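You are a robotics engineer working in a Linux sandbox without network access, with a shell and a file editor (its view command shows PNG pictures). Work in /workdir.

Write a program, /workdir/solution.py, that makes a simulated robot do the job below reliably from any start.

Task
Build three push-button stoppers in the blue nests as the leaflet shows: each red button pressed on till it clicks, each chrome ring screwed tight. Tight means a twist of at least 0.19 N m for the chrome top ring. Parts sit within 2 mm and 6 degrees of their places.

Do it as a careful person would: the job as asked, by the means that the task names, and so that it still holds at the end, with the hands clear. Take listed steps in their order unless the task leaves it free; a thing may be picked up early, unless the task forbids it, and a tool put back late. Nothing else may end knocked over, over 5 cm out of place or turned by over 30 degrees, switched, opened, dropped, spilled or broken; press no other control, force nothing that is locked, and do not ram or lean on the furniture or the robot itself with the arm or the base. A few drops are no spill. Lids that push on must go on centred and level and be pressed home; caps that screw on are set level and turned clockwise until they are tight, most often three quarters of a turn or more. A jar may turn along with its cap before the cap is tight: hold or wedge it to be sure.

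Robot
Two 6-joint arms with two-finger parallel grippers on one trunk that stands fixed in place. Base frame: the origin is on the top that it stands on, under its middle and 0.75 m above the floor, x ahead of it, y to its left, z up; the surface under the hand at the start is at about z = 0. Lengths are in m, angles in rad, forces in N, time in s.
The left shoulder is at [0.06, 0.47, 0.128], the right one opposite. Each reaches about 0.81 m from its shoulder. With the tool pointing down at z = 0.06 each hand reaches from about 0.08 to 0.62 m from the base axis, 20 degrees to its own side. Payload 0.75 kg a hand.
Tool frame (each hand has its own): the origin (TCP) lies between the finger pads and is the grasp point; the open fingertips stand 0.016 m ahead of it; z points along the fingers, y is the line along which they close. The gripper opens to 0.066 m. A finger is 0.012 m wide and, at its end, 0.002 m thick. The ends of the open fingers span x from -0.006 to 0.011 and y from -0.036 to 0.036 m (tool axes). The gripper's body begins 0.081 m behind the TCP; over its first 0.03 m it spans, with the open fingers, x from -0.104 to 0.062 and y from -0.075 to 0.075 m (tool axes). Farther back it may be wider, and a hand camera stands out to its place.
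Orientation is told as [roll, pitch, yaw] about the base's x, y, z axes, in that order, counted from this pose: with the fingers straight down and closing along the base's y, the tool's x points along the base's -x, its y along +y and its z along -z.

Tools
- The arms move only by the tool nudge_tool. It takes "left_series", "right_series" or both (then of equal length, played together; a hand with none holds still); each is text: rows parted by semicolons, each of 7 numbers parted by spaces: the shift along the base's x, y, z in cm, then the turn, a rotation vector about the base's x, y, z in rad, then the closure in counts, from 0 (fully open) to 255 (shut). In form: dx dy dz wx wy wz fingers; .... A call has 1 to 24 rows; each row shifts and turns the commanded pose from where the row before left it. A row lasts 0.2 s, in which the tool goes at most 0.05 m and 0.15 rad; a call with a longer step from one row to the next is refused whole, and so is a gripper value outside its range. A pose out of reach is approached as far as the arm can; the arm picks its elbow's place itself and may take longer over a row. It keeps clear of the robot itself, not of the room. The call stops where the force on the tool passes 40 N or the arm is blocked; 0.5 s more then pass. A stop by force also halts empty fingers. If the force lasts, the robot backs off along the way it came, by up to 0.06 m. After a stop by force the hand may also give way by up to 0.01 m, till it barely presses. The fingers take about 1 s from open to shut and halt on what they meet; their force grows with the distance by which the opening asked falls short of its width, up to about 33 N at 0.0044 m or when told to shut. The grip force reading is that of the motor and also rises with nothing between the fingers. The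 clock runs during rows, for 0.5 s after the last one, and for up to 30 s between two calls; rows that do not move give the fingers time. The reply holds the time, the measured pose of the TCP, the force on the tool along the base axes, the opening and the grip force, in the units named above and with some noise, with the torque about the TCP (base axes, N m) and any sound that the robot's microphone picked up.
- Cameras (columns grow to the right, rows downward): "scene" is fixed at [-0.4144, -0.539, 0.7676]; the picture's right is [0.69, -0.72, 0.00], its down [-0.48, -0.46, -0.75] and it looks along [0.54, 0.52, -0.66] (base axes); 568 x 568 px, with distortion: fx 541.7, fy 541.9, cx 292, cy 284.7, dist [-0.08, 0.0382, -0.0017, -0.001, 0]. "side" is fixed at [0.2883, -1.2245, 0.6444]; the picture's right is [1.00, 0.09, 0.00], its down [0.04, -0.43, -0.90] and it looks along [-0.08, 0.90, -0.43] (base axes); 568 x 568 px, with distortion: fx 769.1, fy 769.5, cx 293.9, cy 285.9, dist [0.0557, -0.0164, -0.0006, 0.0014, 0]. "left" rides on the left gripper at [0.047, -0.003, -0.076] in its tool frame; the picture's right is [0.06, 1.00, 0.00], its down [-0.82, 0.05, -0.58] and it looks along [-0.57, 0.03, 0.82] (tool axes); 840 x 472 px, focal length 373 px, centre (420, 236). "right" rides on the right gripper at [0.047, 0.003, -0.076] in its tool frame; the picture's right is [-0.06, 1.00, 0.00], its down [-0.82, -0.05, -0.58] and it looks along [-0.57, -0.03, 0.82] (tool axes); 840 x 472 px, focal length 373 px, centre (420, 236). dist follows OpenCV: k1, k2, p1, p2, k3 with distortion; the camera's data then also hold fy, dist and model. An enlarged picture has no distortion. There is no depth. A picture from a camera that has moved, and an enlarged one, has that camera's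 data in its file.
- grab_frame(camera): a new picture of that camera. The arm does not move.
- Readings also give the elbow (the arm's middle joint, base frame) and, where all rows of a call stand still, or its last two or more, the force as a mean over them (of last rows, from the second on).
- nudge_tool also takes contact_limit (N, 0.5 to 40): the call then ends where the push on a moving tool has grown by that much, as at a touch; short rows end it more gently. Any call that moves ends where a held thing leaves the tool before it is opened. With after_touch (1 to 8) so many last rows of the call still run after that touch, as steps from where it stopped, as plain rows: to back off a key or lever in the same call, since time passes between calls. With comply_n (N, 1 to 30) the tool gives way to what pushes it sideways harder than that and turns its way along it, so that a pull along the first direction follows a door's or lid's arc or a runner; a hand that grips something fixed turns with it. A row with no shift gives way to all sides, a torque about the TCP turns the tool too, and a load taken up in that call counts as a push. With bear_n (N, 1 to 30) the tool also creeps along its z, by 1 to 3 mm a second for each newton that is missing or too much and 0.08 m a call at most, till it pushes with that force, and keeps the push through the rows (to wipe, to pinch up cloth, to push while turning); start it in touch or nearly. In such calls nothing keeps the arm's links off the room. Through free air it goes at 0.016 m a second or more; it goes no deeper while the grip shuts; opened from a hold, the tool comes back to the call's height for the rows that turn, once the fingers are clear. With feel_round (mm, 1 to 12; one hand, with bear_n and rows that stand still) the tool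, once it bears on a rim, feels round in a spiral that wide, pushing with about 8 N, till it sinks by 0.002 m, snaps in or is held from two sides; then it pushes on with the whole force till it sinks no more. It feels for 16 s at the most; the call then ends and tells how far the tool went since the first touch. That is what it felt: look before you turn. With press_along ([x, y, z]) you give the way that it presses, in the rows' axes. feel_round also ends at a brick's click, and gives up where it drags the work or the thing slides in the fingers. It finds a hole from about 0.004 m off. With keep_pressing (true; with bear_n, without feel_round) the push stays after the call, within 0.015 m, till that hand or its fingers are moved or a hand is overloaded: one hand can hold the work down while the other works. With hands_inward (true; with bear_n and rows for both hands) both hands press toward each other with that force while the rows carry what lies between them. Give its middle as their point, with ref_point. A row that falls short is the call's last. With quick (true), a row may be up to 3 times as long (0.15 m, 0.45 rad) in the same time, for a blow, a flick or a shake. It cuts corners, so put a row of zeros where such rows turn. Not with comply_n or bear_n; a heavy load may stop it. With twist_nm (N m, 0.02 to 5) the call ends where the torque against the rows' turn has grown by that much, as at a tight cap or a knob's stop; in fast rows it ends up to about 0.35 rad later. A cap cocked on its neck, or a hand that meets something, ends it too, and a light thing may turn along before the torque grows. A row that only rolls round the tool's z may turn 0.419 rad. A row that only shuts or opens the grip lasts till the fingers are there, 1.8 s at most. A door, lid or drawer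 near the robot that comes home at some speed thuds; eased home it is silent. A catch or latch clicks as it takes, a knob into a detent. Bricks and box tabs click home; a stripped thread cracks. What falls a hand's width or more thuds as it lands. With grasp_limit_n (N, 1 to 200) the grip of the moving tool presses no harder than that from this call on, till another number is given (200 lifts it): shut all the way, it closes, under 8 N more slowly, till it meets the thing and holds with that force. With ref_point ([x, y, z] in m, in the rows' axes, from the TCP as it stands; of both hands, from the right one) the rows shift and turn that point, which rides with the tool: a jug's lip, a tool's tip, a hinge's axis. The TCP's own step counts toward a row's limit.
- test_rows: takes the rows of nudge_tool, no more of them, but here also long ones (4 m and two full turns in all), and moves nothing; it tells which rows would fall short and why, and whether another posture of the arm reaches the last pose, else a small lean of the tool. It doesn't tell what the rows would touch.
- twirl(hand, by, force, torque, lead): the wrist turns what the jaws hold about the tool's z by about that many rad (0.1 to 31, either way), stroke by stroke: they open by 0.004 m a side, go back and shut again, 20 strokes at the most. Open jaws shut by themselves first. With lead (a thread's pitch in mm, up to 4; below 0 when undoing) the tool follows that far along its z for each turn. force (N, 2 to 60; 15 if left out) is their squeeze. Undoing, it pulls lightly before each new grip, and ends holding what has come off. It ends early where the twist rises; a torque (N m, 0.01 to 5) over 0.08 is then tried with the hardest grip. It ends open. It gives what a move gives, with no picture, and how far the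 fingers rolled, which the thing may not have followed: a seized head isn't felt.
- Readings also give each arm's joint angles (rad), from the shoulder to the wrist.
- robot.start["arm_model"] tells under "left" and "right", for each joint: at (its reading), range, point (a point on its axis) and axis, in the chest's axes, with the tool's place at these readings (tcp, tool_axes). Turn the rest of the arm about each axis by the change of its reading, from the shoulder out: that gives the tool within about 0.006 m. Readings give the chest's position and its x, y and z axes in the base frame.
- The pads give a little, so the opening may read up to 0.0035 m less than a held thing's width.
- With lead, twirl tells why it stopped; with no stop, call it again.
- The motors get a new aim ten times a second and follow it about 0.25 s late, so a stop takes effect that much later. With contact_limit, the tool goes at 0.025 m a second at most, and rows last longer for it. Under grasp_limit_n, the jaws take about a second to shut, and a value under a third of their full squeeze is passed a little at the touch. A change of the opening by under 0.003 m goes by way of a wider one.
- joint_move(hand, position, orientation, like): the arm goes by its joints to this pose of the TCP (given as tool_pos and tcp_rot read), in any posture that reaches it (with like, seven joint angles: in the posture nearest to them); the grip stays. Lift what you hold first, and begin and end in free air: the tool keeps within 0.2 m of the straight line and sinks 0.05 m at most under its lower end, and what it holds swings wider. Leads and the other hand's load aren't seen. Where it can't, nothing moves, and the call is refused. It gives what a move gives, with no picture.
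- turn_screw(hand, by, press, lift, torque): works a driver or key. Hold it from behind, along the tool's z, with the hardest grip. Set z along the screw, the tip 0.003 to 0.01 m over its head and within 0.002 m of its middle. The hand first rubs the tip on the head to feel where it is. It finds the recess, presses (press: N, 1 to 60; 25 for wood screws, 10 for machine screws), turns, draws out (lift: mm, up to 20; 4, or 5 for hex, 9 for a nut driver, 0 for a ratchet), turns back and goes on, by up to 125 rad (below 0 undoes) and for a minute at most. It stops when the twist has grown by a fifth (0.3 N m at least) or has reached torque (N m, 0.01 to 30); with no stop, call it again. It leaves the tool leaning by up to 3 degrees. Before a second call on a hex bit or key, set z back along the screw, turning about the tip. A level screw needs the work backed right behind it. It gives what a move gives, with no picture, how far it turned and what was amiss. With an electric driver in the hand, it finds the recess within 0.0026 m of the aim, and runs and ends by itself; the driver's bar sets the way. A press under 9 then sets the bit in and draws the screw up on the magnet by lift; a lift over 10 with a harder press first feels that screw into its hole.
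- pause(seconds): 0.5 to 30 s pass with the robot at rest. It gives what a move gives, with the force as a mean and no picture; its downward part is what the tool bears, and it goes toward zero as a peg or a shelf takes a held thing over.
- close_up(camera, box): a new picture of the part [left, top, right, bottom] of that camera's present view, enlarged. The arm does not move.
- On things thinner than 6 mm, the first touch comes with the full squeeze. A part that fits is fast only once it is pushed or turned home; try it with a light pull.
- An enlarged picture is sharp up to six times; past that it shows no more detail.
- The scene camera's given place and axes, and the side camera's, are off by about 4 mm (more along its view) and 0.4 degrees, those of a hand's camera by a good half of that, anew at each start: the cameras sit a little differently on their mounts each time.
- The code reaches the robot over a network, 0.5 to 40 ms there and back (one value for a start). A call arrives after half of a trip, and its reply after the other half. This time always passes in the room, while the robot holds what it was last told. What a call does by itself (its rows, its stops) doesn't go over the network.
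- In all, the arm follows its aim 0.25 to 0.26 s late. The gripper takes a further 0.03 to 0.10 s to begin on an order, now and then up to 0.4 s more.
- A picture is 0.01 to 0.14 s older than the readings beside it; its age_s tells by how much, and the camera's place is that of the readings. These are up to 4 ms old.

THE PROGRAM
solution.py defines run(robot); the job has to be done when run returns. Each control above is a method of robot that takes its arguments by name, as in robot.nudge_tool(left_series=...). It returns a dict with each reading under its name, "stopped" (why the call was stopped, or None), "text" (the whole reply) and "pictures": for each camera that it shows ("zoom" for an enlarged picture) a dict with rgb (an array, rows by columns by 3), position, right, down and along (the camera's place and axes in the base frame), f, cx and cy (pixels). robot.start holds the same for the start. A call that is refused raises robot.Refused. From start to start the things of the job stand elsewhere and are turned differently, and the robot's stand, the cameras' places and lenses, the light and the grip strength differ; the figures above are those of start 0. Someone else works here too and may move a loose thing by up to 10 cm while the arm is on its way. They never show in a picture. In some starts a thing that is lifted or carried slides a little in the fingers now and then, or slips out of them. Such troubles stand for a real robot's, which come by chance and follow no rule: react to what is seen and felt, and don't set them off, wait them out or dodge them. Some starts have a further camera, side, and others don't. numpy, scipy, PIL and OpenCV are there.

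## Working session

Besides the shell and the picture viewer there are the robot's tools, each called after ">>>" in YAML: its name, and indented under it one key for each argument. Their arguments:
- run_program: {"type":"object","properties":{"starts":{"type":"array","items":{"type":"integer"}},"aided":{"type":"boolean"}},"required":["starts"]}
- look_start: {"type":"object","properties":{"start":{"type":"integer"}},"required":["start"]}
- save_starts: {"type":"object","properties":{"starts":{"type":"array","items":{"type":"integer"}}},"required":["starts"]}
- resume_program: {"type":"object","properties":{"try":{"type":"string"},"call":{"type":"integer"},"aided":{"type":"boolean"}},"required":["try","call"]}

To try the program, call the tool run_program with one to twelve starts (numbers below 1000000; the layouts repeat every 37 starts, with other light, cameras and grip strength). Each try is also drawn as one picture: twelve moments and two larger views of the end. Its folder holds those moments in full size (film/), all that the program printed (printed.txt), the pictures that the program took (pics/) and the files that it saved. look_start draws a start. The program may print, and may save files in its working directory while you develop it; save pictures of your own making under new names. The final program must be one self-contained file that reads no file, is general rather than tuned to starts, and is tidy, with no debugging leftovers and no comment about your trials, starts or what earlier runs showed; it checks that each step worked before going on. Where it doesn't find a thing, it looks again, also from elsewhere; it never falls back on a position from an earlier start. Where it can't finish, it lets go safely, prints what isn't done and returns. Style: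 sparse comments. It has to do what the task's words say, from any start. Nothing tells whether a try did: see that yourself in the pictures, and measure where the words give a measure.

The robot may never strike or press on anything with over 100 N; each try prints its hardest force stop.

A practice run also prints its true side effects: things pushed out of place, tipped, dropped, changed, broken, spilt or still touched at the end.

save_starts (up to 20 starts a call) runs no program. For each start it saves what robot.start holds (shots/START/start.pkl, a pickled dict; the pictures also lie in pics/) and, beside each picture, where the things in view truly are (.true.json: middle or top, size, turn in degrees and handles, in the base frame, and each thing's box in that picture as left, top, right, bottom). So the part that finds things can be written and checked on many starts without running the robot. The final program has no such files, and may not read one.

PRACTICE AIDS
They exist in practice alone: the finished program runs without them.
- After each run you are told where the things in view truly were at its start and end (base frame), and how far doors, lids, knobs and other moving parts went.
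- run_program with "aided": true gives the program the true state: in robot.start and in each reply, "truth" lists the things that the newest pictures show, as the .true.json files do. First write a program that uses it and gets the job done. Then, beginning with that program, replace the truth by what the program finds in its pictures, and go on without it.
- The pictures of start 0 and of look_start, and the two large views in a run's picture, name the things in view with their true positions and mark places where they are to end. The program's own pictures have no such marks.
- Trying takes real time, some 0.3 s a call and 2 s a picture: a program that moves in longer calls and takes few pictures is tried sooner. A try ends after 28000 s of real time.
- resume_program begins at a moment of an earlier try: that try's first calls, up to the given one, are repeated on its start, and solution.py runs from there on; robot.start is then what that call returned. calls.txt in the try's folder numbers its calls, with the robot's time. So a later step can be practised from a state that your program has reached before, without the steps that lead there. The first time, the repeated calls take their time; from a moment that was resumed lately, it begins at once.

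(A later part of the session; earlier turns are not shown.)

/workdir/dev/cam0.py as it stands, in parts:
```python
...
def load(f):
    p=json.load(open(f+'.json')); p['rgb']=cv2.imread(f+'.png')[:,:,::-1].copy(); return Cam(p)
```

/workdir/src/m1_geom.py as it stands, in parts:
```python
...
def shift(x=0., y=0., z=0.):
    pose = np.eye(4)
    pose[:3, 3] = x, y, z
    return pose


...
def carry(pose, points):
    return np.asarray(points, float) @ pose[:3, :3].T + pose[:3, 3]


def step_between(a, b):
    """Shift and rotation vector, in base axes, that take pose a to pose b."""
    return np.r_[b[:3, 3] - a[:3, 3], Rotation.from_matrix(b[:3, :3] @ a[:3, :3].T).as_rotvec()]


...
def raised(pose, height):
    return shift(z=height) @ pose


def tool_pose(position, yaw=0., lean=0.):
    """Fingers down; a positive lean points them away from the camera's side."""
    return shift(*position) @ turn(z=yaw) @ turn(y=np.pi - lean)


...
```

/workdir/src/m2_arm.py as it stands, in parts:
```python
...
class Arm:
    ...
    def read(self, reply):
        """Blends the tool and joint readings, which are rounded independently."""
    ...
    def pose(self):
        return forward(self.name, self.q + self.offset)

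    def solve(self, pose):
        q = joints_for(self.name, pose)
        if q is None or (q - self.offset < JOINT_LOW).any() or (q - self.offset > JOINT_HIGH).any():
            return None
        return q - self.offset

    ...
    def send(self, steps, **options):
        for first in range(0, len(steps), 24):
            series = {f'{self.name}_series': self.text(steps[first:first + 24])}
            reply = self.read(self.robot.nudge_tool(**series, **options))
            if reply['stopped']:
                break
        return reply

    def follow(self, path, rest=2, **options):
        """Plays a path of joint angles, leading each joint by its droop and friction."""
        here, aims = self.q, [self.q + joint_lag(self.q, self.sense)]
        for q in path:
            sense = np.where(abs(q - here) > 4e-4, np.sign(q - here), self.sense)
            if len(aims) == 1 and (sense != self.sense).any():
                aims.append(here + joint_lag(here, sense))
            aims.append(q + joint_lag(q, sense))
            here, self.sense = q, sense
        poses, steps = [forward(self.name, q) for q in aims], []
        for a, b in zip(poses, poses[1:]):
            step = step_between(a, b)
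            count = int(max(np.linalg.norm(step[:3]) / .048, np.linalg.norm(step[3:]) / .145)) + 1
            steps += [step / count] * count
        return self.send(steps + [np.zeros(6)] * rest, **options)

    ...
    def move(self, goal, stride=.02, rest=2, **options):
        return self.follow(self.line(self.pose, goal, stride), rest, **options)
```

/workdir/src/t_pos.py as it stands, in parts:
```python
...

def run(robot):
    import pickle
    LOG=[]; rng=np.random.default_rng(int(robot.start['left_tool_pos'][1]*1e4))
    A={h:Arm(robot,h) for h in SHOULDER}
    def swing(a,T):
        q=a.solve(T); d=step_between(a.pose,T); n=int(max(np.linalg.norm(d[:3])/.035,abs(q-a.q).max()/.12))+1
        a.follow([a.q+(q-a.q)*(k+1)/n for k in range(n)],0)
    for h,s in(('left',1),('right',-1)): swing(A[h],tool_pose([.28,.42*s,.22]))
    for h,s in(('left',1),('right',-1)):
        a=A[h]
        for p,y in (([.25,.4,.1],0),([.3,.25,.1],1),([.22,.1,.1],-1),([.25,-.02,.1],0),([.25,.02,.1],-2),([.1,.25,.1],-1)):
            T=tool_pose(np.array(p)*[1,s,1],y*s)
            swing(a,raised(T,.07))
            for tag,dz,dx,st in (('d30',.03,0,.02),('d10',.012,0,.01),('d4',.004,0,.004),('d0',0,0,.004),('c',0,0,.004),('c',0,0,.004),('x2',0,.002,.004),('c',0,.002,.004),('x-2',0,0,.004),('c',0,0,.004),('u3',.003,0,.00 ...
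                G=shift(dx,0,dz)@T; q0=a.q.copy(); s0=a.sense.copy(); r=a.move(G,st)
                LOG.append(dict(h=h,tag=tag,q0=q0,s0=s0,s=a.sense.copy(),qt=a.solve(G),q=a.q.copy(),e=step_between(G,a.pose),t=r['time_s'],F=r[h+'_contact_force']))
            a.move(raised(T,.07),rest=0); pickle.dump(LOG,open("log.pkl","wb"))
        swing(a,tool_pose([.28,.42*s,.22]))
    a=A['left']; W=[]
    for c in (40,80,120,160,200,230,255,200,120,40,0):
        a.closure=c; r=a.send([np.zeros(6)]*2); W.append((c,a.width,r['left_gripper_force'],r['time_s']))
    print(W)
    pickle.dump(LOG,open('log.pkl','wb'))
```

```bash
cd /workdir && cat > dev/p1.py <<'E'
import pickle,sys,numpy as np
np.set_printoptions(precision=1,suppress=True,linewidth=200)
L=pickle.load(open(sys.argv[1]+'/log.pkl','rb'))
n=14; e=np.array([l['e'] for l in L]).reshape(-1,n,6)*1000
for k in range(n): print(L[k]['tag'].ljust(4),'mean',e[:,k].mean(0),'rms',np.sqrt((e[:,k]**2).mean(0)),'max',abs(e[:,k,:3]).max(0))
for b in map(int,sys.argv[2:]):
  for l in L[b*n:b*n+n]: print(l['tag'].ljust(4),(l['qt']-l['q0'])*1000,(l['s']-l['s0']).astype(int),(l['q']-l['q0'])*1000,l['e'][:3]*1000,l['F'])
E
python3 dev/p1.py runs/009_start37 3 8
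```

```text
d30  mean [-0.7  0.1 -0.9 -0.8  1.5  0.8] rms [1.5 1.9 1.5 4.1 4.8 4. ] max [4.  3.4 4.2]
d10  mean [ 0.1 -0.1  0.8  1.1 -0.3 -0.7] rms [0.8 1.  1.5 4.5 2.  3.5] max [1.7 1.8 2.7]
d4   mean [ 0.3 -0.1 -0.1 -0.7 -1.9 -0.2] rms [0.7 0.7 1.3 2.6 2.8 3.2] max [1.4 1.5 2.9]
d0   mean [-0.4 -0.  -0.2  1.5  1.3  0.3] rms [0.9 0.7 1.3 3.6 3.3 3. ] max [1.5 2.  2.5]
c    mean [ 0.1  0.1  0.5 -0.2 -0.9 -1. ] rms [1.1 1.  1.4 4.8 3.4 2.7] max [2.2 1.9 3. ]
c    mean [-0.   0.  -0.5  0.1  0.9  1. ] rms [0.5 1.1 1.3 5.4 2.5 2.8] max [1.  1.9 3.1]
x2   mean [-0.  -0.2 -0.2 -0.6 -0.7 -0.2] rms [0.7 1.2 1.  4.9 2.6 3.6] max [1.8 2.6 1.9]
c    mean [ 0.4  0.2  0.5 -0.1 -0.5  0.8] rms [1.2 1.2 1.2 3.2 3.8 3.2] max [2.8 2.3 3.6]
x-2  mean [-0.3  0.3 -0.4  0.6  1.5  0.8] rms [0.9 1.1 1.  3.5 3.8 2.6] max [1.8 2.4 2.8]
c    mean [ 0.  -0.2  0.1 -0.7 -0.8 -1. ] rms [1.1 1.2 0.9 3.1 2.9 4.5] max [2.7 3.1 2.2]
u3   mean [ 0.3 -0.   0.6  0.6  0.5  0.1] rms [0.9 0.8 1.8 3.6 3.3 2.4] max [2.2 2.  4.8]
c    mean [-0.2  0.2 -0.3  1.7 -1.  -0.1] rms [0.8 0.9 1.7 4.7 4.5 3.9] max [1.7 1.7 3.6]
d3   mean [-0.1 -0.1 -0.3 -1.8  0.4 -0.1] rms [0.9 0.9 1.4 3.9 4.  4.4] max [2.2 1.6 3. ]
c    mean [ 0.1  0.6  0.5  3.2  0.  -0.2] rms [0.9 1.4 1.1 5.2 4.6 3.8] max [1.5 2.7 2.3]
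d30  [   0.9    1.4  134.8    7.7 -133.2   -4. ] [ 0  0  2  2 -2  0] [  -0.7   12.2  115.6   11.3 -127.8  -10.4] [ 0.9 -2.7  0.1] [2.4, -4.1, 6.4]
d10  [  1.7  -7.1  72.8  -3.7 -62.7   6.4] [ 2 -2  0 -2  0  2] [  4.9 -11.   73.3  -5.7 -58.8  11.5] [0.9 1.3 1.9] [7.9, -20.9, 3.1]
d4   [ -3.3   6.9  20.9   2.  -28.4  -5.2] [-2  2  0  2  0 -2] [ -4.7   5.3  25.9   4.8 -29.8  -3. ] [-0.4  0.7 -0.7] [0.8, -2.1, 5.2]
d0   [  1.4   3.4   5.2  -2.9 -10.6  -2.1] [ 2  0  0 -2  0  0] [ 0.2  6.4  6.3 -4.7 -9.6 -5.6] [-1.1  0.2 -1.9] [1.6, -1.7, 4.7]
c    [ 1.2 -3.  -1.1  1.8 -1.   3.5] [ 0 -2 -2  2  0  2] [-0.2 -9.8  0.9  4.8 -8.1  0.1] [ 0.3 -1.1  3. ] [3.0, -9.4, -2.6]
c    [ 1.4  6.8 -2.  -3.   7.1  3.4] [ 0  2  0 -2  2  0] [ 4.8  7.2  0.2 -4.3 10.   4.6] [ 1.   1.6 -0.9] [-6.6, 15.6, -3.0]
x2   [ 0.1  2.8 -7.8  1.3 -0.5  2.3] [ 0  0  0  2 -2  0] [-0.7  4.5 -5.8  3.2 -3.   7. ] [-0.   0.  -1.5] [-5.7, 15.3, -2.0]
c    [ 0.8 -1.8 -2.  -1.9  2.5 -4.7] [ 0 -2  0 -2  2 -2] [  4.    0.1 -17.4  -8.   13.2  -5.1] [ 0.9 -1.1  3.6] [2.4, -6.0, -3.8]
x-2  [ -6.7  -5.1  21.    6.  -13.1  -3.1] [-2  0  2  2 -2  0] [-10.2  -3.6  27.9  12.9 -16.8  -8.8] [-0.8  0.7 -2.8] [9.3, -21.8, 1.6]
c    [ 3.5 -1.5 -6.9 -6.9  3.8  5.7] [ 2  0 -2 -2  2  2] [  4.7  -3.2  -7.5 -10.3   3.7   6.5] [ 0.1 -0.2  1.1] [-1.0, 1.6, -6.8]
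u3   [-1.3  0.3 -7.1  3.4  9.  -0.8] [-2  0  0  2  0 -2] [ 0.5 -1.1 -4.6  0.1  6.4  0.2] [0.2 0.1 0. ] [-0.6, 0.7, -6.4]
c    [-1.7  1.4 -2.4  3.2  2.6 -1. ] [0 2 0 0 0 0] [-4.2  0.1 -1.4 10.5  3.9 -3.7] [-0.1  0.5  0.4] [-4.4, 14.9, -0.7]
d3   [  2.5   2.7   6.6  -7.3 -10.3   2.7] [ 2  0  2 -2 -2  2] [ 0.3  6.2 -0.5 -4.9 -3.7  0.4] [-0.6 -0.5  0.3] [1.5, -3.0, 5.7]
c    [ 2.2 -3.5  7.1 -2.4 -6.6  2.3] [ 0 -2  0  0  0  0] [  7.1  -0.5   1.7 -10.9  -4.8  11.1] [ 1.1 -0.4  0.1] [6.9, -20.6, 0.4]
d30  [  -3.1   34.3   95.4    1.2 -136.8   -4.3] [-2  0  2  0 -2  0] [  -2.8   43.8   83.4   -0.2 -130.    -5.8] [ 0.9  1.8 -0.4] [0.1, 1.9, 5.6]
d10  [ -0.3   8.2  50.    1.4 -62.5   1.5] [0 0 0 2 0 2] [ -2.5   2.6  59.2   6.2 -74.   -1.2] [-0.2 -0.3 -0.4] [0.0, 1.9, 4.9]
d4   [  2.1  14.4   6.5  -4.8 -13.    2.7] [ 2  0  0 -2  0  0] [ 1.8 11.5  6.  -8.  -9.1  4.8] [ 0.5 -0.8  1.3] [2.0, -0.1, 6.2]
d0   [  0.3   7.5   8.1   3.2 -16.2  -2.1] [ 0  0  0  2  0 -2] [  1.2   8.2   8.9   5.9 -19.4  -6. ] [-0.6  0.7 -0.5] [0.7, 0.7, 5.0]
c    [-0.8 -0.7 -0.8 -2.7  3.2  3.9] [-2 -2 -2 -2  2  2] [-2.  -1.5 -6.5 -1.9  7.9  2.4] [0.6 0.6 1.9] [0.1, 3.4, -5.0]
c    [ 1.2  0.8  5.7 -0.7 -4.7  1.5] [ 2  2  2  0 -2  0] [  0.5   3.2  13.2  -0.5 -10.4   0.8] [-0.3 -1.2 -3.1] [-0.3, 1.3, 4.6]
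x2   [ -3.9  -0.  -11.   -0.2   6.8  -3.8] [-2  0 -2  0  2 -2] [ -3.    0.8 -12.4  -0.1   9.6  -1. ] [-0.4  0.   0.1] [-4.8, -8.6, -3.2]
c    [-0.9 -0.8  1.4 -0.1 -2.8 -2.9] [ 0 -2  2  0 -2  0] [ 0.5 -0.4 -1.8 -2.  -0.7  0.6] [0.1 0.6 0.7] [3.1, 6.7, -2.8]
x-2  [ 3.2 -2.9  6.8  1.9 -3.1  1.1] [2 0 0 2 0 2] [ 4.8 -3.9  4.7  2.  -4.7  1.6] [-0.2  1.2  1. ] [6.5, 11.5, 0.5]
c    [-1.6  1.1  2.  -0.1  1.6 -0.5] [-2  2  0  0  2 -2] [-3.8  5.7  3.2  2.9  2.6 -3.9] [-0.  -0.8 -2.2] [0.8, 1.4, 3.1]
u3   [ 2.2 -8.1 -6.8 -3.1  8.1  3.5] [ 2 -2 -2 -2  0  2] [  2.2 -10.8 -12.8  -5.   13.1   5.5] [0.7 0.7 2.8] [1.4, 1.8, -6.3]
c    [-0.   2.7  6.   1.9 -4.9 -2. ] [ 0  2  2  2 -2 -2] [  0.9   1.   19.3   4.7 -14.   -9.4] [-1.7 -1.7 -3. ] [1.7, 3.5, 3.7]
d3   [-0.9  5.3 -7.7 -2.8 -0.1  7.4] [-2  0 -2 -2  0  2] [ -1.    5.8 -15.9  -9.8   0.6  18.3] [2.2 1.6 2.1] [-4.4, -9.5, -1.8]
c    [  0.1  -0.5   8.2   7.1  -0.7 -10.9] [ 0 -2  2  2  0 -2] [ -0.5  -0.9   8.   16.   -0.1 -12.6] [-1.3  0.5  0.2] [5.0, 12.0, -2.3]
```

```bash
cd /workdir && python3 - <<'E'
s=open('src/t_pos.py').read()
head=s[:s.index('def run')]
open('src/t_step.py','w').write(head+'''
def run(robot):
    import pickle
    LOG=[]
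    a=Arm(robot,'left')
    a.move(tool_pose([.28,.25,.2]),.03)
    for tag,st,n in (('zero',[0]*6,6),('z',[0,0,-.0003,0,0,0],24),('yaw',[0,0,0,0,0,.002],24),('y',[0,.0003,0,0,0,0],24),('z1',[0,0,-.002,0,0,0],16)):
        st=np.array(st,float)
        if st.any(): a.send([st/np.linalg.norm(st)*(.025 if st[:3].any() else .06)]*2+[np.zeros(6)]*3)
        for k in range(n):
            q0=a.q; P=a.pose; r=a.send([st]+[np.zeros(6)]*2)
            LOG.append((tag,a.q-q0,step_between(P,a.pose),r['left_contact_force']))
    print(r['text'])
    pickle.dump(LOG,open('log.pkl','wb'))
''')
E
cat src/m1_geom.py src/m2_arm.py src/t_step.py > solution.py
```

```text
(no output)
```

>>> run_program:
  starts: [37]

```text
start 37: the program ran to its end; ended at 115 s after 99 calls; force stops 0; side effects: none; picture: runs/010_start37/film.png
truly, at the start (base frame, m): white stopper valve middle [0.085, -0.021, 0.031], turned 144.0 degrees; orange valve gasket middle [0.265, 0.32, 0.036], turned -90.0 degrees; black stopper body middle [0.286, 0.462, 0.021], turned -46.0 degrees; small steel spring middle [0.499, -0.355, 0.011], turned -7.0 degrees; white stopper valve middle [0.082, 0.137, 0.031], turned 79.0 degrees; orange valve gasket middle [0.265, 0.25, 0.036], turned -90.0 degrees; black stopper body middle [-0.014, 0.164, 0.021], turned -70.0 degrees; small steel spring middle [0.338, -0.008, 0.011], turned 24.0 degrees; white stopper valve middle [0.389, 0.219, 0.031], turned -71.0 degrees; orange valve gasket middle [0.265, 0.18, 0.036], turned -90.0 degrees; black stopper body middle [0.302, 0.086, 0.021], turned -132.0 degrees; small steel spring middle [0.065, -0.075, 0.011], turned -24.0 degrees; red push button middle [0.089, -0.14, 0.008],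 turned 68.0 degrees; chrome top ring middle [0.34, -0.066, 0.01], turned 171.0 degrees; red push button middle [0.157, -0.226, 0.008], turned -167.0 degrees; chrome top ring middle [0.428, -0.355, 0.01], turned 9.0 degrees
truly, at the end (base frame, m): white stopper valve middle [0.085, -0.021, 0.031], turned 144.0 degrees; orange valve gasket middle [0.265, 0.32, 0.036], turned -90.0 degrees; black stopper body middle [0.286, 0.462, 0.021], turned -46.0 degrees; small steel spring middle [0.499, -0.355, 0.011], turned -7.0 degrees; white stopper valve middle [0.082, 0.137, 0.031], turned 79.0 degrees; orange valve gasket middle [0.265, 0.25, 0.036], turned -90.0 degrees; black stopper body middle [-0.014, 0.164, 0.021], turned -70.0 degrees; small steel spring middle [0.338, -0.008, 0.011], turned 24.0 degrees; white stopper valve middle [0.389, 0.219, 0.031], turned -71.0 degrees; orange valve gasket middle [0.265, 0.18, 0.036], turned -90.0 degrees; black stopper body middle [0.302, 0.086, 0.021], turned -132.0 degrees; small steel spring middle [0.065, -0.075, 0.011], turned -24.0 degrees; red push button middle [0.089, -0.14, 0.008], turned 68.0 degrees; chrome top ring middle [0.34, -0.066, 0.01], turned 171.0 degrees; red push button middle [0.157, -0.226, 0.008], turned -167.0 degrees; chrome top ring middle [0.428, -0.355, 0.01], turned 9.0 degrees
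time_s: 115.2
left_tool_pos: [0.28, 0.3077, 0.0657]
left_tcp_rot: [-0.012, -0.016, 0.162]
left_contact_force: [-0.6, -0.2, 6.6]
left_mean force: [0.84, -0.82, 6.18]
left_ft_torque: [0.24, 0.3, -0.01]
left_grip_width: 0.0658
left_gripper_force: 0.3
left_joint angles: [0.639, -0.127, 0.0, 2.292, -0.003, 0.958, 0.801]
left_elbow: [0.0779, 0.4605, 0.4309]
right_tool_pos: [0.3351, -0.117, 0.2283]
right_tcp_rot: [-0.01, 0.009, 0.0]
right_contact_force: [-0.1, 0.5, 0.2]
right_mean force: [-0.15, -0.08, 0.07]
right_ft_torque: [0.0, 0.01, 0.0]
right_grip_width: 0.0662
right_gripper_force: 0.0
right_joint angles: [0.909, 0.326, 0.0, 1.127, 0.0, 1.702, 0.908]
right_elbow: [0.1535, -0.3494, 0.3917]
left joints allow a turn about the tool's z of: [3.84, -2.269]
chest position: [-0.0, 0.0, 0.128]
chest axes: [[1.0, 0.0, 0.0], [0.0, 1.0, 0.0], [0.0, 0.0, 1.0]]
```

```bash
cd /workdir && python3 - <<'E'
import pickle,numpy as np
np.set_printoptions(precision=1,suppress=True,linewidth=200)
L=pickle.load(open('runs/010_start37/log.pkl','rb'))
for tag in ('zero','z','yaw','y','z1'):
    K=[l for l in L if l[0]==tag]; print(tag)
    q=np.cumsum([l[1] for l in K],0)*1000; p=np.cumsum([l[2] for l in K],0)*1000
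    if tag=='zero': print(q[-1],p[-1]); continue
    for j in ([1,2,4] if tag[0]=='z' else [5] if tag=='yaw' else [0,1,2]): print(' q',j,q[:,j])
    print(' p',p[:,{'z':2,'z1':2,'yaw':5,'y':1}[tag]])
E
```

```text
zero
[ 0.3 -2.   2.3 -0.2 -0.1  0.1] [-0.5  0.5 -0.1  0.1  0.3  0.1]
z
 q 1 [ 0.7  1.9  3.3  6.8  7.2  8.1  8.4  8.5  9.2 11.  11.3 11.9 12.1 12.  11.9 12.7 12.7 13.3 13.3 13.4 14.1 14.1 14.3 14.8]
 q 2 [ 0.8  2.1  2.3  2.3  2.3  2.6  3.   4.3  4.3  4.5  4.5  4.5  4.6  5.   5.6  5.9  7.4  7.4  7.7 10.9 11.2 11.7 12.3 12.8]
 q 4 [ -2.9  -5.2  -5.3  -5.1  -5.1  -8.1  -9.1 -10.3 -10.3 -12.2 -12.4 -12.2 -12.3 -12.7 -14.9 -14.9 -15.9 -15.7 -15.8 -19.7 -19.6 -22.6 -22.9 -24.3]
 p [-0.4 -1.2 -1.7 -2.8 -2.9 -3.2 -3.4 -3.8 -4.1 -4.7 -4.7 -4.9 -5.  -5.1 -5.3 -5.6 -6.  -6.2 -6.3 -7.2 -7.5 -7.7 -7.9 -8.2]
yaw
 q 5 [  0.2   0.2 -10.1 -10.3 -10.1 -18.7 -18.5 -18.4 -18.5 -25.5 -25.5 -25.5 -25.5 -27.2 -38.  -37.8 -37.9 -37.4 -37.8 -37.8 -43.  -46.6 -46.6 -46.6]
 p [ 0.2  0.2  9.   8.8  9.  16.3 16.6 16.6 16.6 23.6 23.6 23.5 23.5 24.9 33.1 33.3 33.2 31.8 37.2 37.3 42.1 45.4 45.5 45.5]
y
 q 0 [ 5.3  5.4  6.9  6.9  9.2  9.4 12.2 14.4 14.7 14.9 14.8 14.8 16.2 16.2 16.2 17.9 19.4 19.6 19.7 21.2 21.1 21.3 22.6 24.5]
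 q 1 [ -0.1  -0.2  -1.3  -1.5  -1.4  -2.1  -3.6  -3.8  -3.9  -4.2  -4.9  -5.2  -5.8  -6.4  -6.6  -8.8 -10.  -10.5 -11.1 -12.1 -12.4 -13.1 -12.6 -13.2]
 q 2 [ 0.1  0.2  1.5  1.7  2.2  3.1  4.   4.   3.5  3.5  4.   4.3  5.1  5.2  5.4  8.2  8.9  9.1  9.9 10.7 11.2 12.1 14.  15. ]
 p [1.1 1.2 1.7 1.8 2.3 2.5 3.4 3.9 3.8 3.9 4.  4.  4.5 4.6 4.6 5.5 6.  6.1 6.2 6.7 6.8 7.  7.6 8.1]
z1
 q 1 [ 2.8  4.4  7.9  9.9 13.6 15.  18.5 26.  29.1 31.3 35.  41.5 45.1 49.9 54.5 56.9]
 q 2 [ 2.   7.9 12.3 19.7 23.2 29.9 34.9 37.3 38.9 43.4 47.7 49.  53.1 56.7 61.1 63.7]
 q 4 [  -5.5  -14.1  -22.1  -29.8  -36.6  -46.7  -55.5  -62.2  -68.8  -76.7  -85.   -92.5  -99.7 -108.1 -117.2 -122.1]
 p [ -1.3  -3.3  -5.4  -7.9  -9.8 -11.9 -14.2 -16.8 -18.  -19.8 -21.9 -24.  -26.  -28.2 -30.5 -31.8]
```

```bash
cd /workdir && python3 - <<'E'
import pickle,numpy as np
np.set_printoptions(precision=1,suppress=True,linewidth=200)
L=pickle.load(open('runs/010_start37/log.pkl','rb'))
for tag in ('zero','z','yaw','y'):
    K=[l for l in L if l[0]==tag]; print(tag)
    q=np.cumsum([l[1] for l in K],0)*1000; p=np.cumsum([l[2] for l in K],0)*1000
    for j in {'zero':range(6),'z':[0,3,5],'yaw':[0,1,2,3,4],'y':[3,4,5]}[tag]: print(' q',j,q[:,j])
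E
tail -3 runs/010_start37/calls.txt | cut -c1-400
```

```text
zero
 q 0 [0.4 0.4 0.4 0.5 0.5 0.3]
 q 1 [-0.5 -0.7 -1.  -1.8 -2.  -2. ]
 q 2 [0.7 1.  1.2 1.6 1.8 2.3]
 q 3 [-0.1 -0.1 -0.1 -0.  -0.  -0.2]
 q 4 [-0.4 -0.2 -0.1 -0.1  0.  -0.1]
 q 5 [0.2 0.2 0.2 0.3 0.3 0.1]
z
 q 0 [-0.1  0.4 -0.1 -0.5 -0.5 -0.3 -0.4 -0.3 -0.4  0.3  0.1 -0.1 -0.1 -0.1 -0.6 -0.6 -0.4 -0.7 -0.8 -0.7 -0.6 -0.6 -0.6 -0.9]
 q 3 [ 0.6  0.2  0.3  0.4  0.4 -0.1  0.5 -0.1 -0.2  0.1  0.1  0.6  0.6  0.6 -0.3 -0.3 -0.2  0.3  0.2  0.3 -0.3 -0.3 -0.3 -0.4]
 q 5 [-0.1  0.2 -0.1 -0.3 -0.3 -0.1 -0.3 -0.1 -0.2  0.1  0.  -0.2 -0.2 -0.2 -0.3 -0.3 -0.2 -0.4 -0.5 -0.4 -0.3 -0.3 -0.3 -0.4]
yaw
 q 0 [ 0.1  0.1 -0.9 -1.2 -0.9 -1.7 -1.3 -1.1 -1.3 -1.1 -1.1 -1.2 -1.2 -1.5 -3.5 -3.3 -3.4 -4.2 -0.6 -0.4 -0.5 -0.9 -0.8 -0.8]
 q 1 [0.4 0.5 1.  1.  1.1 0.9 0.9 1.1 1.1 1.5 1.7 1.5 1.5 1.6 2.1 2.3 2.9 2.9 3.  3.2 3.1 3.1 3.2 3.3]
 q 2 [-0.2  0.3  0.6  0.1  1.1  2.1  3.3  3.6  3.9  3.9  4.   4.5  4.5  4.4  4.   3.8  3.7  3.7  3.6  3.6  3.7  3.7  3.9  4.1]
 q 3 [-0.7 -0.7  0.4  1.   0.4  2.5  2.   2.1  2.   2.7  2.7  2.7  2.7  2.7  4.8  4.2  4.2  4.8  0.   0.1  1.3  1.   1.1  1.1]
 q 4 [ 0.8  0.7  0.5  0.6  0.3 -0.9 -1.2 -1.4 -1.4 -1.  -1.1 -1.  -1.  -1.1 -0.2  0.2  0.4  0.4  0.5  0.2 -0.2  0.1 -0.  -0.2]
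y
 q 3 [-0.3 -0.2 -0.3 -0.3 -0.1 -0.   0.2  0.  -0.3 -0.2 -0.3 -0.2 -0.3 -0.2 -0.2 -0.4 -0.2 -0.1 -0.  -0.3 -0.4 -0.2 -0.1 -0.2]
 q 4 [ 0.   0.1 -0.5 -0.4 -0.5 -0.8 -0.4 -0.2 -0.   0.2  0.1  0.2 -0.   0.6  0.8  0.5  0.7  1.   0.8  0.8  0.9  0.7  0.2 -0.1]
 q 5 [ 6.2  6.2  7.5  7.5  9.6  9.7 12.1 14.7 13.9 14.  13.9 13.9 15.6 15.6 15.7 17.5 18.2 18.3 18.3 20.1 20.1 20.2 21.3 23.3]
97 112.9 s nudge_tool
98 114.1 s nudge_tool
99 115.2 s nudge_tool
```

```bash
cd /workdir && python3 - <<'E'
s=open('src/m2_arm.py').read()
s=s.replace("""            step = step_between(a, b)
            count = int(max(np.linalg.norm(step[:3]) / .048""","""            step = step_between(a, b)
            if np.linalg.norm(step[3:]) < .003:
                step[3:] = 0
            count = int(max(np.linalg.norm(step[:3]) / .048""")
s+='''
    def steer(self, goal, point, gain=.75, **options):
        """Takes a point that rides with the tool toward where the goal pose puts it, without turning."""
        miss = carry(goal, point) - carry(self.pose, point)
        return self.move(shift(*miss * [gain, gain, 1]) @ self.pose, .006, **options)
'''
open('src/m2_arm.py','w').write(s)
s=open('src/t_pos.py').read()
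a=s.index("            for tag,dz,dx,st"); b=s.index("            a.move(raised(T,.07),rest=0)")
s=s[:a]+'''            for tag,dz in (('m30',.03),('m15',.015),('s8',.008),('s4',.004),('s3',.003),('s3',.003),('s3',.003),('s0',0),('s-3',-.003),('s-6',-.006),('s-12',-.012),('u0',0),('s0',0),('s-3',-.003)):
                G=raised(T,dz); q0=a.q.copy(); s0=a.sense.copy(); r=a.move(G,.015) if tag[0]=='m' else a.steer(G,[0,0,.016])
                LOG.append(dict(h=h,tag=tag,q0=q0,s0=s0,s=a.sense.copy(),qt=a.solve(G),q=a.q.copy(),e=step_between(G@shift(z=.016),a.pose@shift(z=.016)),t=r['time_s'],F=r[h+'_contact_force']))
'''+s[b:]
s=s[:s.index("    a=A['left']; W=[]")]
open('src/t_pos.py','w').write(s)
E
cat src/m1_geom.py src/m2_arm.py src/t_pos.py > solution.py
```

```text
(no output)
```

>>> run_program:
  starts: [39]

```text
start 39: the program ran to its end; ended at 291 s after 196 calls; force stops 0; side effects: none; picture: runs/011_start39/film.png
truly, at the start (base frame, m): white stopper valve middle [0.224, 0.453, 0.031], turned 172.0 degrees; orange valve gasket middle [0.365, 0.37, 0.036], turned -90.0 degrees; black stopper body middle [0.13, 0.1, 0.021], turned 37.0 degrees; small steel spring middle [0.46, 0.138, 0.011], turned 22.0 degrees; white stopper valve middle [0.442, 0.445, 0.031], turned 59.0 degrees; orange valve gasket middle [0.365, 0.3, 0.036], turned -90.0 degrees; black stopper body middle [0.235, 0.332, 0.021], turned -111.0 degrees; small steel spring middle [0.285, -0.158, 0.011], turned 170.0 degrees; white stopper valve middle [0.432, 0.086, 0.031], turned -170.0 degrees; orange valve gasket middle [0.365, 0.23, 0.036], turned -90.0 degrees; black stopper body middle [0.498, 0.356, 0.021], turned -15.0 degrees; small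 steel spring middle [0.254, -0.2, 0.011], turned 10.0 degrees; red push button middle [0.437, -0.139, 0.008], turned 141.0 degrees; chrome top ring middle [0.438, 0.022, 0.01], turned 85.0 degrees; red push button middle [0.363, -0.438, 0.008], turned 3.0 degrees; chrome top ring middle [0.11, -0.076, 0.01], turned 41.0 degrees
truly, at the end (base frame, m): white stopper valve middle [0.224, 0.453, 0.031], turned 172.0 degrees; orange valve gasket middle [0.365, 0.37, 0.036], turned -90.0 degrees; black stopper body middle [0.13, 0.1, 0.021], turned 37.0 degrees; small steel spring middle [0.46, 0.138, 0.011], turned 22.0 degrees; white stopper valve middle [0.442, 0.445, 0.031], turned 59.0 degrees; orange valve gasket middle [0.365, 0.3, 0.036], turned -90.0 degrees; black stopper body middle [0.235, 0.332, 0.021], turned -111.0 degrees; small steel spring middle [0.285, -0.158, 0.011], turned 170.0 degrees; white stopper valve middle [0.432, 0.086, 0.031], turned -170.0 degrees; orange valve gasket middle [0.365, 0.23, 0.036], turned -90.0 degrees; black stopper body middle [0.498, 0.356, 0.021], turned -15.0 degrees; small steel spring middle [0.254, -0.2, 0.011], turned 10.0 degrees; red push button middle [0.437, -0.139, 0.008], turned 141.0 degrees; chrome top ring middle [0.438, 0.022, 0.01], turned 85.0 degrees; red push button middle [0.363, -0.438, 0.008], turned 3.0 degrees; chrome top ring middle [0.11, -0.076, 0.01], turned 41.0 degrees
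```

```bash
cd /workdir && python3 dev/p1.py runs/011_start39 3 | cut -c1-170
```

```text
m30  mean [-0.4  0.4  0.4  2.8  1.   1. ] rms [1.3 1.3 1.  3.4 3.  4. ] max [3.6 2.2 1.8]
m15  mean [ 0.1 -0.2 -0.2  1.  -0.5 -0.3] rms [0.7 0.8 0.8 2.2 3.2 3.5] max [1.2 1.6 1.5]
s8   mean [ 0.   0.1 -0.1  0.3 -1.1 -0.4] rms [0.4 0.7 0.7 2.  3.9 3.9] max [0.9 1.5 1. ]
s4   mean [ 0.   0.2 -0.1  0.5 -1.6 -0.3] rms [0.4 0.6 0.8 2.1 4.  3.9] max [0.7 0.9 2.1]
s3   mean [ 0.2 -0.2  0.4 -0.7 -1.4 -0.3] rms [0.4 0.7 2.  3.9 4.5 4. ] max [1.  1.7 6.2]
s3   mean [ 0.  -0.1 -0.5 -2.2 -0.9  0.1] rms [0.4 0.8 1.7 3.6 4.2 4.6] max [0.7 1.8 4.2]
s3   mean [ 0.   0.3  0.  -1.4 -1.1  0.7] rms [0.5 0.7 1.  2.5 3.8 5.1] max [1.  1.4 2.7]
s0   mean [ 0.2  0.2 -0.1 -1.1 -1.9  0.3] rms [0.4 1.  0.8 2.4 3.8 4.6] max [0.8 2.5 2.1]
s-3  mean [-0.3  0.2  0.3 -0.3 -1.8  0.2] rms [0.6 0.4 0.7 2.2 4.5 4.9] max [1.4 1.1 1.9]
s-6  mean [ 0.2 -0.1 -0.3  0.1 -1.6 -0.2] rms [0.4 0.5 0.5 2.3 4.3 4.8] max [0.9 1.1 1. ]
s-12 mean [-0.1  0.   0.3  0.2 -1.6  0.1] rms [0.5 0.3 0.5 2.2 4.2 4.8] max [0.9 0.7 0.9]
u0   mean [ 0.  -0.6  0.7 -2.1 -2.1  0.8] rms [0.7 0.8 1.2 3.1 4.  5.3] max [1.4 2.  2.8]
s0   mean [ 0.3  0.2 -0.5 -2.4 -2.4  0.6] rms [0.7 0.9 1.1 5.  4.4 5.2] max [1.3 2.1 2.5]
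s-3  mean [-0.2  0.2 -0.2  0.7 -2.2  0.9] rms [0.4 1.  1.7 3.5 3.4 5.6] max [0.9 2.1 4.8]
m30  [   2.9  -17.5  167.5   -0.  -155.6    3. ] [ 2 -2  2  0 -2  2] [   5.4   -9.1  148.1   -1.5 -138.2    2.2] [ 1.  -0.   1.4] [7.5, -21.9, 3.6]
m15  [ -2.5  -5.6  64.6   1.5 -65.3   0.8] [-2  0  0  2  0  0] [ -1.8  -3.3  59.2   4.4 -62.8   4. ] [ 1.2 -0.2  0.4] [7.9, -21.0, 2.7]
s8   [ -0.7   0.1  24.7  -2.9 -24.2  -3.2] [ 0  0  0  0  0 -2] [ -2.4  -2.8  32.2   2.6 -32.4  -3.4] [ 0.3  0.1 -0.7] [8.6, -20.0, 2.0]
s4   [ 1.7  4.5  3.  -5.5 -3.9  0.1] [0 2 0 0 0 0] [ -0.6   0.6  16.9   0.4 -20.3  -0.3] [ 0.2 -0.2 -2.1] [2.4, -2.8, 5.2]
s3   [  2.2   4.3 -11.3  -5.9  13.3   0.5] [ 0 -2 -2  0  2  0] [  0.5  -3.7 -17.7  -0.8  13.1   0.4] [ 0.9 -1.7  6.2] [7.0, -16.8, 1.0]
s3   [ 1.7  8.1  6.3 -5.1  0.2  0.1] [ 0  0  2  0 -2  0] [ -0.7  -4.   41.7  -0.2 -33.6  -0.4] [-0.6  0.8 -4.2] [9.1, -20.0, 1.9]
s3   [  2.4  12.1 -35.4  -4.8  33.9   0.5] [ 0  2 -2  0  2  0] [ -0.1   4.9 -19.4   0.6  20.5  -0. ] [-0.4  0.7 -1. ] [-5.8, 18.3, -4.6]
s0   [ 2.5  8.5 -8.3 -5.4  4.3  0.6] [ 0  0  2  0 -2  0] [-0.3  1.   5.1 -0.5 -7.3 -0.2] [-0.6  0.3 -0.1] [0.7, -3.3, 4.6]
s-3  [ 2.8  8.9 -6.  -5.   2.7  0.7] [2 0 0 0 0 2] [ 0.1  2.3  4.6  0.  -6.7  0. ] [-0.5  0.2  0.3] [0.7, -2.4, 4.1]
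s-6  [ 2.7  8.3 -3.4 -5.   0.6  0.7] [0 0 0 0 0 0] [ 0.9  6.1  2.9  0.1 -8.8  0.4] [ 0.3 -0.5 -0.7] [0.6, -1.2, 4.9]
s-12 [ 1.8  5.7  7.7 -5.1 -8.1  0.3] [0 0 0 0 0 0] [  0.8   1.   14.1   0.2 -15.3   0.3] [0.6 0.1 0.5] [-0.6, -0.7, 4.1]
u0   [  1.1  -2.  -35.1  -5.3  42.5  -0. ] [-2 -2 -2  0  2  0] [ -1.5  -9.4 -31.6  -0.1  35.8  -1.6] [ 0.1 -0.9  2.8] [0.9, -0.5, -5.9]
s0   [ 2.6  7.4 -3.5 -5.2  6.6  1.6] [ 0  0  2  0 -2  0] [ -0.5  -1.1  15.8  -0.2 -13.1  -0.3] [-0.6 -0.  -1.3] [8.0, -18.9, 1.4]
s-3  [  3.1  10.  -11.9  -5.   10.8   1.9] [2 2 0 0 0 0] [ 1.4 12.1  0.5  0.2  1.7 -0.3] [-0.3  1.3 -4.8] [-2.8, 6.9, 1.5]
```

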